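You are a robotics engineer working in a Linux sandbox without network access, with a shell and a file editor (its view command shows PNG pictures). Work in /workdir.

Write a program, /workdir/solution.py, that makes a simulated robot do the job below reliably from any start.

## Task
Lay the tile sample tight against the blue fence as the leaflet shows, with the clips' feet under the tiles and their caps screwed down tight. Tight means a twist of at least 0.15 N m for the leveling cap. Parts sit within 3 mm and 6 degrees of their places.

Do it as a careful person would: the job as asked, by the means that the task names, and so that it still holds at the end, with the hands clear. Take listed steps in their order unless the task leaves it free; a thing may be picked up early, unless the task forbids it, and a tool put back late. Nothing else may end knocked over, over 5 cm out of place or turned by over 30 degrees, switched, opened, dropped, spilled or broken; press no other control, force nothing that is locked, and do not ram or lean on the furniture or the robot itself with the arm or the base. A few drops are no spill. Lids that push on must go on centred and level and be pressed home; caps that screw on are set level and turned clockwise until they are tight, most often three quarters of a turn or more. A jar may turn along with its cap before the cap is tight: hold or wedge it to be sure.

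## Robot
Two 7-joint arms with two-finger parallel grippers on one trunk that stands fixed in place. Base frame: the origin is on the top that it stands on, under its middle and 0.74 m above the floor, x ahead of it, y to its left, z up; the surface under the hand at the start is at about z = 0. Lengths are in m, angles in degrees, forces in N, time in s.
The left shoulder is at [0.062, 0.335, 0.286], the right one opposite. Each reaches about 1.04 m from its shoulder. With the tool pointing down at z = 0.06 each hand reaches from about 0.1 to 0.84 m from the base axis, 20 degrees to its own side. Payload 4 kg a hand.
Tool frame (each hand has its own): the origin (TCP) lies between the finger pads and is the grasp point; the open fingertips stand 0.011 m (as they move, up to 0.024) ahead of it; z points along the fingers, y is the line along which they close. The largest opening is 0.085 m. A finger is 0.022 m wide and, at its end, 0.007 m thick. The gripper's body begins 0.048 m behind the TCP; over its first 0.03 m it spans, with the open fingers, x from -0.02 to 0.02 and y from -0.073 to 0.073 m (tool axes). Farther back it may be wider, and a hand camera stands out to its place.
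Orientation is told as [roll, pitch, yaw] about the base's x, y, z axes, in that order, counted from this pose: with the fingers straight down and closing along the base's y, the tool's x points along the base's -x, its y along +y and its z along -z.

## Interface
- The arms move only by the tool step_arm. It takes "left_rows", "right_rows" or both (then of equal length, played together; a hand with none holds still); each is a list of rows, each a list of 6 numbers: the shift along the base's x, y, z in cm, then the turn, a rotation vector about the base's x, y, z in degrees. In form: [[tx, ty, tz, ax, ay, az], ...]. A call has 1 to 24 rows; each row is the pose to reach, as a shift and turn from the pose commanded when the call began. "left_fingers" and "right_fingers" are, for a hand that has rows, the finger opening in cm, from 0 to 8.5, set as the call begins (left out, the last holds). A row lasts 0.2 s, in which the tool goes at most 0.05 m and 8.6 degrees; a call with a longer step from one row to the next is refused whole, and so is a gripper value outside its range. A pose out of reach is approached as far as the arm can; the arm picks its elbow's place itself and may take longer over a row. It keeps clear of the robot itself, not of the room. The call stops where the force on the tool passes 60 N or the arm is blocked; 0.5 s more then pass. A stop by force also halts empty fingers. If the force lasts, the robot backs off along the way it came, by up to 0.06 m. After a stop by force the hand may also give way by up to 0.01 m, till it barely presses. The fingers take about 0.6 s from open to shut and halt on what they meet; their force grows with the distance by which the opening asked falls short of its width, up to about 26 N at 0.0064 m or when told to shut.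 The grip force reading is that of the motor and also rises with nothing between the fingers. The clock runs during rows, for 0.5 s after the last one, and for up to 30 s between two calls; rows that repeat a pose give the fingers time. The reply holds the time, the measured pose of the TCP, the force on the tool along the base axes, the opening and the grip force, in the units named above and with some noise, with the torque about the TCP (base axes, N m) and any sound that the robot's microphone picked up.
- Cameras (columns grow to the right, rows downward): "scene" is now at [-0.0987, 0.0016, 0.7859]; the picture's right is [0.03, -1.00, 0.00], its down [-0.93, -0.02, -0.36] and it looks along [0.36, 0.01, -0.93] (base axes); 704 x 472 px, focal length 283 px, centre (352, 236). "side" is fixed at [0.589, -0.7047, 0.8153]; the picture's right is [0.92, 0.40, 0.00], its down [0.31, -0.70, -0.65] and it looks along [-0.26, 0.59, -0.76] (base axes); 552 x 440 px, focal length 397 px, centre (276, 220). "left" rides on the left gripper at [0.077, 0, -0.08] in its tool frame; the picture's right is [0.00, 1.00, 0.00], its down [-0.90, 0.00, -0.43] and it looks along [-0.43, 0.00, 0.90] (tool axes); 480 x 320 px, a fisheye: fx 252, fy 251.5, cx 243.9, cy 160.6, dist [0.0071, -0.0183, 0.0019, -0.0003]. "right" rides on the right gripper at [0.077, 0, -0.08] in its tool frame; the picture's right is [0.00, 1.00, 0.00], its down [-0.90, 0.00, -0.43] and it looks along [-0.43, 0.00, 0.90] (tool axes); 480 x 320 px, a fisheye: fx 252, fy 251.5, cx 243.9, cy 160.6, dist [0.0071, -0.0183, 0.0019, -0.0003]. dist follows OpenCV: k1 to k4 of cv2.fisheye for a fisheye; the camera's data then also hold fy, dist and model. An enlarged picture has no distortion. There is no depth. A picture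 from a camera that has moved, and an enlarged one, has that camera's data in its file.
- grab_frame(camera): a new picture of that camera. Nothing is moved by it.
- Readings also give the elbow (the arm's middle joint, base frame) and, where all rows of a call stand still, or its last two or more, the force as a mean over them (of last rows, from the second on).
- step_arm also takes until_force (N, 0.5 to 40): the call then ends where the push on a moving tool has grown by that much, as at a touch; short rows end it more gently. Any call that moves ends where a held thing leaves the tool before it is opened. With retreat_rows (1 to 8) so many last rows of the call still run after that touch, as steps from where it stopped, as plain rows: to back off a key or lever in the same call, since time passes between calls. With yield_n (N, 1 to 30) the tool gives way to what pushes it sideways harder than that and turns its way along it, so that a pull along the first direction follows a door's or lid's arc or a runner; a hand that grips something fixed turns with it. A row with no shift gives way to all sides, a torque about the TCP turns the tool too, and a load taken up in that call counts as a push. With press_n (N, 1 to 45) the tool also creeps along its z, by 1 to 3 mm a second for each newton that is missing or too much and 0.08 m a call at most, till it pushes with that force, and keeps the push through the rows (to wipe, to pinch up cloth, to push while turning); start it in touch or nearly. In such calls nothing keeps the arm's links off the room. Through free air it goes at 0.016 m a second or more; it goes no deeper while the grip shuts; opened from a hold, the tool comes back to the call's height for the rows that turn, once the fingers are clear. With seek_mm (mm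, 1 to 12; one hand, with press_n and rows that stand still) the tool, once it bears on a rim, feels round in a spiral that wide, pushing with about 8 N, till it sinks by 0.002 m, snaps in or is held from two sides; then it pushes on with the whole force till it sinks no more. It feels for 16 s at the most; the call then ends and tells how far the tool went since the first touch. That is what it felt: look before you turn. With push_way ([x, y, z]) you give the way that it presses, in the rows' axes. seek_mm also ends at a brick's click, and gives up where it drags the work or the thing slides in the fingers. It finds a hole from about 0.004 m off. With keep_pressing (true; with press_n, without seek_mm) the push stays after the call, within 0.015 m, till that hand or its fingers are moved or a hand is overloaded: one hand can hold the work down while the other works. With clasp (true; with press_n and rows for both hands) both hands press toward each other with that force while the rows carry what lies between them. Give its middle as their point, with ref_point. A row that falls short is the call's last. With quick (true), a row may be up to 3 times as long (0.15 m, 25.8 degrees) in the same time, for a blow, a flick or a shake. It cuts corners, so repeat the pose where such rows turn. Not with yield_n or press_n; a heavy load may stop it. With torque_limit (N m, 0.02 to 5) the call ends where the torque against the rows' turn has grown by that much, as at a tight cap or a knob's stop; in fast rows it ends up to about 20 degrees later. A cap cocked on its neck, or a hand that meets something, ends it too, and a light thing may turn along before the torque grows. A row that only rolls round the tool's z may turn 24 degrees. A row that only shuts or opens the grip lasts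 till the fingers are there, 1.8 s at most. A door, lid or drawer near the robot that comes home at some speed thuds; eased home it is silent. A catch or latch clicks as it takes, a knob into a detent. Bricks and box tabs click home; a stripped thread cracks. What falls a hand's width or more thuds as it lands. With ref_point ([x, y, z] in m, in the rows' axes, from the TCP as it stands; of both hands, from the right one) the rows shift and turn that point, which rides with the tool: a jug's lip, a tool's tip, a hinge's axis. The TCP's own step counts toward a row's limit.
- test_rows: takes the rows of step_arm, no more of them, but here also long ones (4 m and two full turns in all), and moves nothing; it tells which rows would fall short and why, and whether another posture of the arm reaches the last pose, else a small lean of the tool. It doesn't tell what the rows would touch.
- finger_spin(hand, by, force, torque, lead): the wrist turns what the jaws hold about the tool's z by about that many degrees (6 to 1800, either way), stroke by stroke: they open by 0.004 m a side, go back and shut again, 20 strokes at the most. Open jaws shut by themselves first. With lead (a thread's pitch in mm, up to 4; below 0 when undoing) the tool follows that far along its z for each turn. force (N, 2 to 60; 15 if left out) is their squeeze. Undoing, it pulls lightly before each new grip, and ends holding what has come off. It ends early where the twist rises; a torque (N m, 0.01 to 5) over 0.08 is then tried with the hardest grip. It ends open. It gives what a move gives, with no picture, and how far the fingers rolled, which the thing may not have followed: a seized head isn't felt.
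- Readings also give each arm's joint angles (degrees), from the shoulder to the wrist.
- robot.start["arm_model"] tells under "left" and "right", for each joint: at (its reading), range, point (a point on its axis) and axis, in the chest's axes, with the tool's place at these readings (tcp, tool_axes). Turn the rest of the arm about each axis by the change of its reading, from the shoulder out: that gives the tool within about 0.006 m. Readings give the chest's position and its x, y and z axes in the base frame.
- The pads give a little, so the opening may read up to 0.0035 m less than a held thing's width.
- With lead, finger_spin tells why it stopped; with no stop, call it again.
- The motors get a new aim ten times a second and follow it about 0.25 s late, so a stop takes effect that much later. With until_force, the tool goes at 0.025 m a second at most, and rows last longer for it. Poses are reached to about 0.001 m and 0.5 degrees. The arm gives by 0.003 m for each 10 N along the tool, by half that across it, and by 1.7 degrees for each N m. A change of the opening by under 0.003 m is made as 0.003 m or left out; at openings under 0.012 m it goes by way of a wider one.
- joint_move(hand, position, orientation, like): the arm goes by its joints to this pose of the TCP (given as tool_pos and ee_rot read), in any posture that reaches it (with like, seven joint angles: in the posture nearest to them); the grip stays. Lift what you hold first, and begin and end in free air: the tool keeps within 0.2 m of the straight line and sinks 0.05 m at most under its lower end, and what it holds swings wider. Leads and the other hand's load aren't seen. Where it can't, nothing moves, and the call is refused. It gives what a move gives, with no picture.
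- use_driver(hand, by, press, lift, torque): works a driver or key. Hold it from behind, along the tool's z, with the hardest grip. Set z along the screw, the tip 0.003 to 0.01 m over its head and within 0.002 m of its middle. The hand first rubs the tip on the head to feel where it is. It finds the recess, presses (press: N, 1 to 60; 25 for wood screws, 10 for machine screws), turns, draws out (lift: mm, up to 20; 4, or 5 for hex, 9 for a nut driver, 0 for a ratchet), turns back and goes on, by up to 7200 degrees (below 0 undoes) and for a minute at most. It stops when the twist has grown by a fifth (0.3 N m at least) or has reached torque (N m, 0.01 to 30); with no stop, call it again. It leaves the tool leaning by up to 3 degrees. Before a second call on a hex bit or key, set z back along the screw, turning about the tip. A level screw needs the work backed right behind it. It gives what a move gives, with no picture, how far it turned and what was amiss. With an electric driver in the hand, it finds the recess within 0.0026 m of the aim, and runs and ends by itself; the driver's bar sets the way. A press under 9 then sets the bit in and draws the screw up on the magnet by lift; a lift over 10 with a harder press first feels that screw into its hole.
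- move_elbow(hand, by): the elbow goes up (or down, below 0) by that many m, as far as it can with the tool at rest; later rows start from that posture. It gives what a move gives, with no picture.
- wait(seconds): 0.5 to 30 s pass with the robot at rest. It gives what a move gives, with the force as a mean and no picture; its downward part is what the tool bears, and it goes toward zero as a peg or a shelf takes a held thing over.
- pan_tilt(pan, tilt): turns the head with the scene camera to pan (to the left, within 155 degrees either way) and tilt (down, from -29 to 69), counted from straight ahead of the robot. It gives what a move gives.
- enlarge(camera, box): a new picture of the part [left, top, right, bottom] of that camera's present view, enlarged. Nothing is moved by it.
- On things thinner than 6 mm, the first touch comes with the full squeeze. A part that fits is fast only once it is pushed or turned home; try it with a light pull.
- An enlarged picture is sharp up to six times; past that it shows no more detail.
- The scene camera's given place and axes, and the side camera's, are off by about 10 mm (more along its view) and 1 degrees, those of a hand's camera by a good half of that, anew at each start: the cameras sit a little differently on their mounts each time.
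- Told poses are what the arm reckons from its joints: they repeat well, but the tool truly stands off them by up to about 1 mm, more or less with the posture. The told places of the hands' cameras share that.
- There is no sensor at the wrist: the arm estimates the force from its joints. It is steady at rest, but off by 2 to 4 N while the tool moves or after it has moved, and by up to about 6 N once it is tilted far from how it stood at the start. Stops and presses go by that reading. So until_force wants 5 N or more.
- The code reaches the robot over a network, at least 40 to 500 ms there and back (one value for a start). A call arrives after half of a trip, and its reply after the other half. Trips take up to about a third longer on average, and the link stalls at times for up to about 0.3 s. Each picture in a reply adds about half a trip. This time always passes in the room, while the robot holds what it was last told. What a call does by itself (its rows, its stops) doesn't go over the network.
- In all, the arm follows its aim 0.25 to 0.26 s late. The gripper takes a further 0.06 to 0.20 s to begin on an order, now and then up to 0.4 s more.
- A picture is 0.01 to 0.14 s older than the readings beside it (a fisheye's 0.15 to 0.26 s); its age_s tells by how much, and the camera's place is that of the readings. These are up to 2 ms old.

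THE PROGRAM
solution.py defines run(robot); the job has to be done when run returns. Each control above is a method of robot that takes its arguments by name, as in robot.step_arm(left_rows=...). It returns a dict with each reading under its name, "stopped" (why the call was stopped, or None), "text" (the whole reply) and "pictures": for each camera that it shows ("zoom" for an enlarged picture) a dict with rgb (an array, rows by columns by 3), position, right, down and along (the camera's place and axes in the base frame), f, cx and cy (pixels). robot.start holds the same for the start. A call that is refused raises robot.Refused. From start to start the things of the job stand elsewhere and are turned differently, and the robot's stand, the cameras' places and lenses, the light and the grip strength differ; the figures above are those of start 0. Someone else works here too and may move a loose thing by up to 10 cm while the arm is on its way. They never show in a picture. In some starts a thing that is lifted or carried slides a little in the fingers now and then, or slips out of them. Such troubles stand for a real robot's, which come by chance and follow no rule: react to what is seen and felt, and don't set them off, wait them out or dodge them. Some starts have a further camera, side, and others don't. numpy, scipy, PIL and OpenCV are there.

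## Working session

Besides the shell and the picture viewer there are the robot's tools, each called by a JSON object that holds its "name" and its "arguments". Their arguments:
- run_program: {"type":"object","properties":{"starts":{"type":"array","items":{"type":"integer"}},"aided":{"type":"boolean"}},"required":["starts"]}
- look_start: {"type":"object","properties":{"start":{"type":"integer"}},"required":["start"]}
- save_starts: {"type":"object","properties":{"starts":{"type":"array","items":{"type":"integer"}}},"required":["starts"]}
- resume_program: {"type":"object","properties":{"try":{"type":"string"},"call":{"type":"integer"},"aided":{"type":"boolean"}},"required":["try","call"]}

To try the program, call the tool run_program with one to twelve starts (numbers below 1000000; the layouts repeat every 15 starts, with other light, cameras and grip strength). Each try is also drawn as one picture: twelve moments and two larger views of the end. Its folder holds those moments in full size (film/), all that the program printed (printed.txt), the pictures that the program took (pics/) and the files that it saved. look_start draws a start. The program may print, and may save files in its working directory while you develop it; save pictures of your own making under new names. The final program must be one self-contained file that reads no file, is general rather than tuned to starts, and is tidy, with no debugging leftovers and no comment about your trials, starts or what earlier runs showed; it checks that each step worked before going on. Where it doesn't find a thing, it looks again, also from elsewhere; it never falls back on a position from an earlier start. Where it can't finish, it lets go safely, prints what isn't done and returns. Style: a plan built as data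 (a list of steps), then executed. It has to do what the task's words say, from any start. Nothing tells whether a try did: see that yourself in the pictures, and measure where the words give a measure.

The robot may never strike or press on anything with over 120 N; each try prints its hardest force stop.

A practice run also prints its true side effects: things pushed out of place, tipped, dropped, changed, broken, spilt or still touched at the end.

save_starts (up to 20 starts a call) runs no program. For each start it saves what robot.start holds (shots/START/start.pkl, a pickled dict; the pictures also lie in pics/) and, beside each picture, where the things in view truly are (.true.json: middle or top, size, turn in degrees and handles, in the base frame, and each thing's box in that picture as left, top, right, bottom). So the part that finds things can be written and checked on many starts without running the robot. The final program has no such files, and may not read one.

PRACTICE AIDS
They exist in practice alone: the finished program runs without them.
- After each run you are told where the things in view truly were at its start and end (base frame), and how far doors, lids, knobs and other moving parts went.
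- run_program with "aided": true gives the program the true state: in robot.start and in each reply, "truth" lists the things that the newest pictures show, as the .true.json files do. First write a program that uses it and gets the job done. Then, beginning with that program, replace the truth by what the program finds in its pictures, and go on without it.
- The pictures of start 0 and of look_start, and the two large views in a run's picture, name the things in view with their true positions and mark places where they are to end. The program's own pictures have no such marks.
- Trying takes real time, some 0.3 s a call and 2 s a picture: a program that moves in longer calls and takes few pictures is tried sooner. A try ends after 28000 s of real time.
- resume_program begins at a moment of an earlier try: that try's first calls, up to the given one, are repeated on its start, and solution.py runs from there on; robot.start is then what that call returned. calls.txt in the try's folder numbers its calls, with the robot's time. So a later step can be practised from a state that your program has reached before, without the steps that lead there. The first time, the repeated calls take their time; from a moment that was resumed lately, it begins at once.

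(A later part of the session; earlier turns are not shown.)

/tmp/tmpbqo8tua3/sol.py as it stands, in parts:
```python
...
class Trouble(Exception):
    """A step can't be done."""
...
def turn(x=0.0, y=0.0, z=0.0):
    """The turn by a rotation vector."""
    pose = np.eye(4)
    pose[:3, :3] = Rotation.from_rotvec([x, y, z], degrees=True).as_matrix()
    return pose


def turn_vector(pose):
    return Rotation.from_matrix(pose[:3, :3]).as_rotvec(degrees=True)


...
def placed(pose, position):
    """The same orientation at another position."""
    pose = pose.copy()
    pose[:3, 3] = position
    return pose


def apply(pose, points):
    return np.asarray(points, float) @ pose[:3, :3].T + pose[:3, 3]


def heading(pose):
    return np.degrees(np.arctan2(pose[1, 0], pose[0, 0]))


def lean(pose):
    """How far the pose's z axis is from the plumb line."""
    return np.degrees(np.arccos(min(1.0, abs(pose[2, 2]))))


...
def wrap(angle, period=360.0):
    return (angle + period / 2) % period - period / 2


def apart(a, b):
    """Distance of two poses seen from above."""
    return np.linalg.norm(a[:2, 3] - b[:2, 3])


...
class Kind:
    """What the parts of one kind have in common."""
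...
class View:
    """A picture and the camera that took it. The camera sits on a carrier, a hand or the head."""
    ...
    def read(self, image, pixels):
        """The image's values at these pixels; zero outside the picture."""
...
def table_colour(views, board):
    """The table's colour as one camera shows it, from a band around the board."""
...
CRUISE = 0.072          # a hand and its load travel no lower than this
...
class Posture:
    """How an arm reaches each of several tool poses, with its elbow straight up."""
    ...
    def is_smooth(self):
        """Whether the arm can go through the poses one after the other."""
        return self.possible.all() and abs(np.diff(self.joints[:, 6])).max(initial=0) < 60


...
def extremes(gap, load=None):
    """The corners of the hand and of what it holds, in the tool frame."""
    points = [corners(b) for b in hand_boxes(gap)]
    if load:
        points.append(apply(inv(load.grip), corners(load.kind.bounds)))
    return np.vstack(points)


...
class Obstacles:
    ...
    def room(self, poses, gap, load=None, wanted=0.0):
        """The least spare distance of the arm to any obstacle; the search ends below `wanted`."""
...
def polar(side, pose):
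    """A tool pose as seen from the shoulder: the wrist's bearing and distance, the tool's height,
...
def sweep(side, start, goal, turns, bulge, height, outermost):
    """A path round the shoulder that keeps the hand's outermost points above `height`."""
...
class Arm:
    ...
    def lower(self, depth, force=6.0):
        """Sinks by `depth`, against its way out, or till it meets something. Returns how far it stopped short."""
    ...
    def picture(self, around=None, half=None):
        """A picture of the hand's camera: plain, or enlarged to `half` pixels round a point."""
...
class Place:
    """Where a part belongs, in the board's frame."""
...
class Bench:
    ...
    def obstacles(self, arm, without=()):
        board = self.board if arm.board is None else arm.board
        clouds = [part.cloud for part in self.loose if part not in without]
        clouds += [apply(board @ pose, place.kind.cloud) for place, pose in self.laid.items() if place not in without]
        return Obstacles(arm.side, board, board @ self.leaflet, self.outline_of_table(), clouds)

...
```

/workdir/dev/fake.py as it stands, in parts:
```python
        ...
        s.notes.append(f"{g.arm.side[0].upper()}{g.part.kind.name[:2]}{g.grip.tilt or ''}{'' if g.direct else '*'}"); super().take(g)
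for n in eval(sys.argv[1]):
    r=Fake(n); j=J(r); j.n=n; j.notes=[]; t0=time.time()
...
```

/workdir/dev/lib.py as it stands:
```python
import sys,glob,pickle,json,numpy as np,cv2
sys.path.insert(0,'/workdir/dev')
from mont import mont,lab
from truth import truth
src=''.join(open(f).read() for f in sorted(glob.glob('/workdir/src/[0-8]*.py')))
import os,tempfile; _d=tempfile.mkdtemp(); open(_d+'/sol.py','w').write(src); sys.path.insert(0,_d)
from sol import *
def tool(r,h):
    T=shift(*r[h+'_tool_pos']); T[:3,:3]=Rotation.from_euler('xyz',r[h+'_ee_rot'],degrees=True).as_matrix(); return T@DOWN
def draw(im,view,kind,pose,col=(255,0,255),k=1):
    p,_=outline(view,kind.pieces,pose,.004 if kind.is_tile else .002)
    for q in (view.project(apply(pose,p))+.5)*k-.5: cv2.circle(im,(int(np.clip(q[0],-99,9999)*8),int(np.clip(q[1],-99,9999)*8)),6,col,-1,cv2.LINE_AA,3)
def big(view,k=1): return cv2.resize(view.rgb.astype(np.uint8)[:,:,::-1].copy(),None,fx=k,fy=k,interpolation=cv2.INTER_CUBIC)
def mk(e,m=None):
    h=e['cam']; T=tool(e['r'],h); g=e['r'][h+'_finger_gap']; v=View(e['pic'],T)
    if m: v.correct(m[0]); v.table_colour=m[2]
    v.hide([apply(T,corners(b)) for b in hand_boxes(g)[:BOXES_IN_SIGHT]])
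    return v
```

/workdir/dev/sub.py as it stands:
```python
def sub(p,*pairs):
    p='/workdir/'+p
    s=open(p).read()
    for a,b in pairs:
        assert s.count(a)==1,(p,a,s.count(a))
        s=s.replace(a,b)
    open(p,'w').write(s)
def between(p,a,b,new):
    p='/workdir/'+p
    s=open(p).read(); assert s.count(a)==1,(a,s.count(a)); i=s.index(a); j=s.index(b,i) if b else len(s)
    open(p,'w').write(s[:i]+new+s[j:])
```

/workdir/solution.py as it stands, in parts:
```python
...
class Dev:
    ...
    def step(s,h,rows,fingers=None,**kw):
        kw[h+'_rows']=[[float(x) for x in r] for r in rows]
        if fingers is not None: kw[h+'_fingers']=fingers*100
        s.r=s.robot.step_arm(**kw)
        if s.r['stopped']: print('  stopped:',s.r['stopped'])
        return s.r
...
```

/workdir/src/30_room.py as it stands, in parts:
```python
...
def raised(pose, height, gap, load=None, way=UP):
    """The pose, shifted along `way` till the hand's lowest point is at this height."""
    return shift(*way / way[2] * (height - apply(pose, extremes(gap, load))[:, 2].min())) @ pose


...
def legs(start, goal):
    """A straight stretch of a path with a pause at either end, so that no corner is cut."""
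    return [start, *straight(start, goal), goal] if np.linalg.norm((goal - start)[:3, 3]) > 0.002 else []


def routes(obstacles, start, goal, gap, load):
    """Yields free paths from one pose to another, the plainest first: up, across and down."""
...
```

```bash
cd /workdir && python3 - <<'EOF'
import sys; sys.path.insert(0,'/workdir/dev')
from sub import *
sub('dev/fake.py',("for n in eval(sys.argv[1]):",'''_routes=sol.routes
def routes2(ob,start,goal,gap,load):
    k=0
    for p in _routes(ob,start,goal,gap,load): k+=1; yield p
    if not k:
        print('  no route',ob.side,polar(ob.side,start).round(2),polar(ob.side,goal).round(2),Posture(ob.side,[start,goal]).joints.round().tolist(),ob.room([start],gap,load,-1),ob.room([goal],gap,load,-1))
        for t in (0,1,-1):
            a=sweep(ob.side,start,goal,t,0,CRUISE,extremes(gap,load)); P=Posture(ob.side,a)
            print(t,P.is_smooth(),P.joints[:,6].round().astype(int)[::2],[round(ob.room([p],gap,load,-1)*1000) for p in a][::2])
sol.routes=routes2
for n in eval(sys.argv[1]):'''))
EOF
(python3 dev/fake.py "[2]" > /tmp/a.txt 2>&1 & python3 dev/fake.py "[10]" > /tmp/b.txt 2>&1; wait); cat /tmp/a.txt /tmp/b.txt
```

```text
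  no route left [-4.390e+00  7.100e-01  9.000e-02 -0.000e+00  0.000e+00  9.939e+01] [-25.54   0.35   0.09   0.     0.    70.54] [[4.0, 69.0, 0.0, 27.0, -0.0, 84.0, 81.0], [26.0, 25.0, 0.0, 123.0, 0.0, 33.0, 109.0]] 0.00903811308416757 0.02110084744241185
0 True [ 81  86  91  96 101 107] [9, -17, -17, 3, 12, 12]
1 False [  81   65   50   36   21    6   -8  -23  -37  -52  -68  -81  -97 -112
 -126 -141 -155 -170  175  161  145  130  116] [9, 18, 24, 20, 12, 6, 4, 8, 11, 18, 14, -2, -10, -14, -12, -12, -5, 7, 12, 12, 12, 12, 13]
-1 False [  81   95  108  121  134  147  160  173 -174 -161 -146 -133 -120 -107
  -94  -81  -68  -55  -42  -29  -14   -1   12   25   38   51   64   77
   90  103] [9, -9, -17, -17, 1, 0, -1, 5, -6, -17, -17, -17, -17, -17, -14, 5, 32, 27, 13, 12, 8, 3, 4, 12, 12, 12, 13, 12, 12, 13]
FAIL lay the cream tile Setback('the left hand has no free way')
2 8 Lgr Lgr Lcl Lcl Lcr | sim 247 calls 137 jm 0 cpu 4
  no route right [ 6.6160e+01  6.6000e-01  1.0000e-01 -9.7000e+00  2.1950e+01 -1.5616e+02] [-40.     0.36   0.34   0.     0.    90.  ] [[66.0, 61.0, 0.0, 49.0, 9.0, 92.0, 22.0], [-40.0, 7.0, 0.0, 93.0, -0.0, 80.0, -90.0]] 0.012938250287605346 0.05
0 True [ 22  14   7   0  -7 -14 -21 -28 -35 -42 -49 -56 -63 -69 -76 -83 -90] [13, 27, 50, 45, -3, -18, -18, -18, 8, 50, 50, 50, 50, 50, 50, 50, 50]
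1 False [  22   41   60   80   99  121  143  165 -171 -148 -124 -101] [13, 32, 50, 23, -18, -18, -4, 45, 50, 50, 50, 50]
-1 False [  22   10   -2  -14  -26  -38  -48  -59  -71  -83  -93 -105 -117 -129
 -141 -150 -162 -174  174  164  152  141  129  119  107   95   83   74
   62   50   38   28   16    5   -5  -17  -29  -41  -51  -62  -74  -86] [13, 17, 23, 27, 44, 50, 50, 50, 44, 25, 8, -10, -18, -18, -18, -18, -18, -18, -18, -18, -12, 14, 25, 30, 43, 50, 50, 50, 50, 50, 50, 50, 50, 50, 50, 50, 50, 50, 50, 50, 50, 50]
   impossible row ['fetch', 'approach', 'travel', 'park', 'withdraw', 'rise', 'glide', 'follow'] right [ 66.  56.   0.  34.  10. 112.  26.]
   impossible row ['fetch', 'approach', 'travel', 'park', 'withdraw', 'rise', 'glide', 'follow'] right [ 66.  62.   0.   0.  15. 139.  33.]
10 0 Lgr Lgr Lcl Lcl Lcr Rcl Rcl-24 Lgr Lgr [lpush12,0.044] Lca Lca Lca Lca-24* Lca | sim 831 calls 454 jm 1 cpu 11
```

```bash
cd /workdir && python3 - <<'EOF'
import sys; sys.path.insert(0,'/workdir/dev')
from sub import *
between('src/30_room.py','''def routes(''',None,'''def routes(obstacles, start, goal, gap, load):
    """Yields free paths from one pose to another, the plainest first: up, across and down."""
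    side, outermost = obstacles.side, extremes(gap, load)

    def aloft(pose):
        return max(pose, raised(pose, CRUISE, gap, load), key=lambda p: p[2, 3])

    def link(a, b, turns, bulge=0.0, height=CRUISE):
        across = sweep(side, a, b, turns, bulge, height, outermost)
        path = legs(a, across[0]) + across[1:] + legs(across[-1], b)
        free = (Posture(side, path[min(2, len(path) - 1):]).is_smooth()
                and obstacles.room(path, gap, load, wanted) >= wanted)
        return path if free else None

    def any_link(a, b):
        return link(a, b, 0) or link(a, b, 1) or link(a, b, -1)

    first, last = aloft(start), aloft(goal)
    up, down = legs(start, first), legs(last, goal)
    wanted = min(0.010, obstacles.room([first, last], gap, load, -1.0) - 0.002)
    detours = itertools.product((0, 1, -1), (0, -0.07, 0.07, -0.15, 0.15), (CRUISE, 0.14, 0.21))
    for detour in sorted(detours, key=lambda d: 0.02 * abs(d[0]) + 0.6 * abs(d[1]) + d[2]):
        path = link(first, last, *detour)
        if path:
            yield up + path + down

    # In a tight spot, grow trees of free paths out from both ends till they meet.
    random = np.random.default_rng(0)
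    heads, tails = [(first, up)], [(last, down)]
    for i in range(400):
        tree = (heads, tails)[i % 2]
        pose, known = tree[random.integers(len(tree))]
        stop = aloft(placed(turn(z=random.normal(0, 35)) @ pose, pose[:3, 3] + random.normal(0, 0.07, 3)))
        if Posture(side, stop).strain[0] > 2 or obstacles.room([stop], gap, load) < wanted:
            continue
        path = any_link(pose, stop) if tree is heads else any_link(stop, pose)
        if path:
            tree.append((stop, known + path + [stop] if tree is heads else [stop] + path + known))
            pairs = [(tree[-1], tail) for tail in tails] if tree is heads else [(head, tree[-1]) for head in heads]
            for (a, before), (b, after) in sorted(pairs, key=lambda pair: apart(pair[0][0], pair[1][0]))[:3]:
                path = any_link(a, b)
                if path:
                    yield before + path + after
''')
EOF
(python3 dev/fake.py "[2,3]" > /tmp/a.txt 2>&1 & python3 dev/fake.py "[10,1]" > /tmp/b.txt 2>&1; wait); cat /tmp/a.txt /tmp/b.txt
```

```text
2 0 Lgr Lgr Lcl Lcl Lcr Lcl-24 Rcl Lgr [lpush24,0.126] Lgr [lpush12,0.044] Lca Lca Lca Lca-12 | sim 909 calls 465 jm 0 cpu 14
3 0 Rgr Rgr-12 [rpush12,0.024] Rcl Rcl-12 Lcr Rcl-12 Rcl-24 Rgr-12 Rgr* Lgr [lpush12,0.044] [lpush12,0.013] Rca Rca Rca Rca* Lca | sim 924 calls 487 jm 0 cpu 11
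10 0 Lgr Lgr Lcl Lcl Lcr Rcl Rcl-24 Lgr Lgr [lpush12,0.044] Lca Lca Lca Lca-24* Lca | sim 845 calls 457 jm 0 cpu 16
1 0 Lgr Lgr-12 Lcl Lcl Lcr [lpush12,0.031] Lcl-12 Lcl-44* Lcl Lgr-12 Lgr-34* Lgr Lca Lca Rca Rca | sim 866 calls 472 jm 0 cpu 13
```

```bash
cd /workdir && cat > dev/wrap.py <<'EOF'


# ======================= development wrapper =======================
import pickle, copyreg, traceback, time, io
RESUME = None
STOP_AT = None
_KN = {'short green floor tile': 'green tile', 'long cream floor tile': 'cream tile', 'leveling clip': 'clip', 'leveling cap': 'cap'}
def _kind(i): return (*KINDS, STEM)[i]
copyreg.pickle(Kind, lambda k: (_kind, ([x is k for x in (*KINDS, STEM)].index(True),)))
class _Log:
    views = []; fits = []; truth = None; f = None; calls = 0; t = 0
def _where():
    return '>'.join(f.name for f in traceback.extract_stack() if f.name not in ('run', 'call', '_where', '<module>', 'carry_out', 'play', '<lambda>', 'main', '_fit', '<genexpr>', '_init') and 'solution' in f.filename)
def _tr(*a):
    _Log.f.write(' '.join(str(x) for x in a) + '\n'); _Log.f.flush()
class Spy:
    def __init__(s, robot): s.robot = robot; s.start = robot.start; s.Refused = robot.Refused
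    def __getattr__(s, name):
        def call(**kw):
            try: r = getattr(s.robot, name)(**kw)
            except s.Refused as e:
                _tr('REFUSED', name, _where(), e); raise
            _Log.calls += 1; _Log.t = r.get('time_s', _Log.t)
            if r.get('truth'): _Log.truth = r['truth']
            h = 'left' if 'left_rows' in kw or kw.get('hand') == 'left' else 'right'
            o = {k: v for k, v in kw.items() if not k.endswith('_rows')}
            if name == 'test_rows':
                if 'every row' not in r['text']: _tr(_Log.calls, name, h, _where(), r['text'][:300].replace('\n', ' '))
            elif h + '_tool_pos' in r and name != 'pan_tilt':
                _tr(_Log.calls, f'{_Log.t:.0f}s', h[0].upper(), _where(), len(kw.get(h + '_rows', [])), o or '', r[h + '_tool_pos'], r[h + '_ee_rot'], 'F', r[h + '_force'], 'Tz', r[h + '_torque'][2], 'g', r[h + '_finger_gap'], 'q', np.round(r[h + '_joint angles']).astype(int).tolist(), r['stopped'] or '', [l for l in r['text'].split('\n') if 'sound' in l.lower() or 'thud' in l or 'click' in l or 'crack' in l] or '')
            else: _tr(_Log.calls, name, _where(), o)
            return r
        return call
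_init0 = View.__init__
def _init(self, picture, *a):
    _init0(self, picture, *a); self.call = _Log.calls
    if picture is not getattr(_Log, 'lens', None) and not any(picture is x for x in _Log.lenses):
        _Log.views.append(dict(call=_Log.calls, where=_where(), view=self, truth=_Log.truth, png=cv2.imencode('.png', picture['rgb'])[1]))
View.__init__ = _init
_fit0 = fit
def fit(views, kind, pose, *a, **k):
    r = _fit0(views, kind, pose, *a, **k); w = _where()
    if 'find_parts' not in w or r.good:
        _Log.fits.append((views[0].call, (*KINDS, STEM).index(kind), pose, r.pose, r.agreement, r.in_sight, a, k))
    if 'find_parts' not in w:
        m = apply(r.pose, kind.middle); e = ''
        T = [t for t in (_Log.truth or []) if _KN.get(t['name']) == kind.name]
        if T:
            t = min(T, key=lambda t: np.linalg.norm(t['centre'] - m)); e = f"err {np.round((m - t['centre']) * 1000, 1).tolist()} yaw {wrap(heading(r.pose) - t['yaw'] - 90, 180):.1f} tilt {lean(r.pose):.1f}/{t['tilt']}"
        _tr('    fit', kind.name, f'agree {r.agreement:.2f} sight {r.in_sight:.2f} moved', np.round((m - apply(pose, kind.middle)) * 1000, 1).tolist(), np.round(turn_vector(r.pose @ inv(pose)), 1).tolist(), e)
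    return r
def _flush():
    for e in _Log.views:
        if not isinstance(e['view'], dict):
            v = e['view']; e['view'] = {k: x for k, x in v.__dict__.items() if k not in ('rgb', 'maps', 'clear')}; e['clear'] = cv2.imencode('.png', v.clear.astype(np.uint8))[1]
    pickle.dump((_Log.views, _Log.fits), open('log.pkl', 'wb'))
class _P(pickle.Pickler):
    def persistent_id(s, o):
        if isinstance(o, Spy): return 'robot'
        if isinstance(o, Kind): return str((*KINDS, STEM).index(o))
        if isinstance(o, type) and o.__name__ in globals() and globals()[o.__name__] is o and o.__module__ == Kind.__module__: return 'class ' + o.__name__
_carry0 = carry_out
def carry_out(job, step, *a, **k):
    n = PLAN_ALL.index(step) if step in PLAN_ALL else -1
    n = next(i for i, s in enumerate(PLAN_ALL) if s is step)
    if n == STOP_AT: raise Trouble('stop')
    with open(f'state_{n}.pkl', 'wb') as f: _P(f).dump((_Log.calls, dict(job.__dict__, laid=[((p.kind, p.x, p.y, p.z), v) for p, v in job.laid.items()])))
    _tr(f'===== step {n} {step.text} call {_Log.calls} t {_Log.t:.0f} real {time.time() - _Log.t0:.0f}')
    try: return _carry0(job, step, *a, **k)
    finally:
        _tr('   laid', [(p.kind.name[:2], np.round(((v - p.pose)[:3, 3]) * 1000, 1).tolist(), round(wrap(heading(v), p.kind.period), 1)) for p, v in job.laid.items()][-(13 if n > 9 else 2):], 'loose', [(p.kind.name[:2], np.round(p.pose[:2, 3], 3).tolist()) for p in job.loose])
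        if n == 0: _tr('   boards', [(np.round(a.board[:2, 3], 4).tolist(), round(heading(a.board), 2), np.round(a.mount[:3, 3], 4).tolist(), np.round(turn_vector(a.mount), 2).tolist(), a.table_colour.tolist()) for a in job.arms if a.board is not None])
_print = print
def print(*a):
    _print(f'[{_Log.calls}]', *a); _tr('PRINT', *a)
PLAN_ALL = PLAN
_run0 = run
_job0 = Job.__init__
def run(robot):
    global PLAN
    _Log.f = open('trace.txt', 'w'); _Log.t0 = time.time(); spy = Spy(robot); _Log.lenses = list(robot.start.get('pictures', {}).values())
    if RESUME:
        class U(pickle.Unpickler):
            def persistent_load(s, i): return spy if i == 'robot' else globals()[i[6:]] if i.startswith('class') else (*KINDS, STEM)[int(i)]
        _Log.calls, d = U(open(f'/workdir/runs/{RESUME[0]}/state_{RESUME[1]}.pkl', 'rb')).load()
        d['laid'] = {Place(*k): v for k, v in d['laid']}; _Log.lenses += [a.lens for a in d['arms']]
        Job.__init__ = lambda job, r: job.__dict__.update(d); PLAN = PLAN_ALL[RESUME[1]:]
    try: _run0(spy)
    except Exception: print(traceback.format_exc())
    finally:
        _flush(); _print('calls', _Log.calls, 'sim', _Log.t, 'real', round(time.time() - _Log.t0))
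EOF
cat > build.sh <<'EOF'
#!/bin/bash
# build.sh [final] | build.sh [resume_run step [stop]]
cd /workdir
cat src/*.py > solution.py
if [ "$1" != final ]; then
  cat dev/wrap.py >> solution.py
  if [ -n "$1" ] && [ "$1" != - ]; then sed -i "s/^RESUME = None/RESUME = ('$1', $2)/" solution.py; grep "^===== step $2 " runs/$1/trace.txt; fi
  if [ -n "$3" ]; then sed -i "s/^STOP_AT = None/STOP_AT = $3/" solution.py; fi
fi
python3 -c "import ast;ast.parse(open('solution.py').read())"
EOF
chmod +x build.sh; ./build.sh - - 4
```

```text
(no output)
```

{"name": "run_program", "arguments": {"starts": [0], "aided": true}}

```text
start 0: the program ran to its end; ended at 270 s after 184 calls; force stops 0; side effects: none; picture: runs/018_start0/film.png
truly, at the start (base frame, m): short green floor tile middle [0.076, 0.124, 0.005], turned -131.0 degrees; short green floor tile middle [0.235, 0.364, 0.005], turned -106.0 degrees; short green floor tile middle [0.362, 0.198, 0.005], turned -61.0 degrees; short green floor tile middle [0.378, 0.373, 0.005], turned -70.0 degrees; long cream floor tile middle [0.493, 0.304, 0.005], turned -97.0 degrees; leveling clip middle [0.07, -0.129, 0.023], turned 156.0 degrees; leveling clip middle [0.216, -0.241, 0.023], turned -148.0 degrees; leveling clip middle [0.333, -0.413, 0.023], turned -95.0 degrees; leveling clip middle [0.337, -0.501, 0.023], turned -113.0 degrees; leveling cap middle [0.331, -0.273, 0.014], turned -64.0 degrees; leveling cap middle [0.25, -0.322, 0.014], turned 96.0 degrees; leveling cap middle [0.358, -0.362, 0.014], turned -165.0 degrees; leveling cap middle [0.433, -0.493, 0.014], turned 101.0 degrees; tile leaflet middle [0.561, -0.084, 0.133], turned -86.0 degrees
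truly, at the end (base frame, m): short green floor tile middle [0.076, 0.124, 0.005], turned -131.0 degrees; short green floor tile middle [0.235, 0.364, 0.005], turned -106.0 degrees; short green floor tile middle [0.363, -0.112, 0.02], turned -90.0 degrees; short green floor tile middle [0.363, 0.013, 0.02], turned 90.0 degrees; long cream floor tile middle [0.493, 0.304, 0.005], turned -97.0 degrees; leveling clip middle [0.333, 0.012, 0.035], turned -91.0 degrees; leveling clip middle [0.216, -0.241, 0.023], turned -148.0 degrees; leveling clip middle [0.333, -0.413, 0.023], turned -95.0 degrees; leveling clip middle [0.337, -0.501, 0.023], turned -113.0 degrees; leveling cap middle [0.331, -0.273, 0.014], turned -64.0 degrees; leveling cap middle [0.25, -0.322, 0.014], turned 96.0 degrees; leveling cap middle [0.358, -0.362, 0.014], turned -165.0 degrees; leveling cap middle [0.433, -0.493, 0.014], turned 101.0 degrees; tile leaflet middle [0.561, -0.084, 0.133], turned -86.0 degrees
[184] Could not slide a clip under the first row: the clip's foot didn't go under the tile.
[184] Not done: slide a clip under the first row; slide a clip under the first row; lay the cream tile; slide a clip under the cream tile; slide a clip under the cream tile; lay a green tile in the last row; lay a green tile in the last row; put on a cap and run it down; put on a cap and run it down; put on a cap and run it down; put on a cap and run it down; screw a cap tight; screw a cap tight; screw a cap tight; screw a cap tight; check the sample and clear the hands.
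calls 184 sim 269.8 real 223
```

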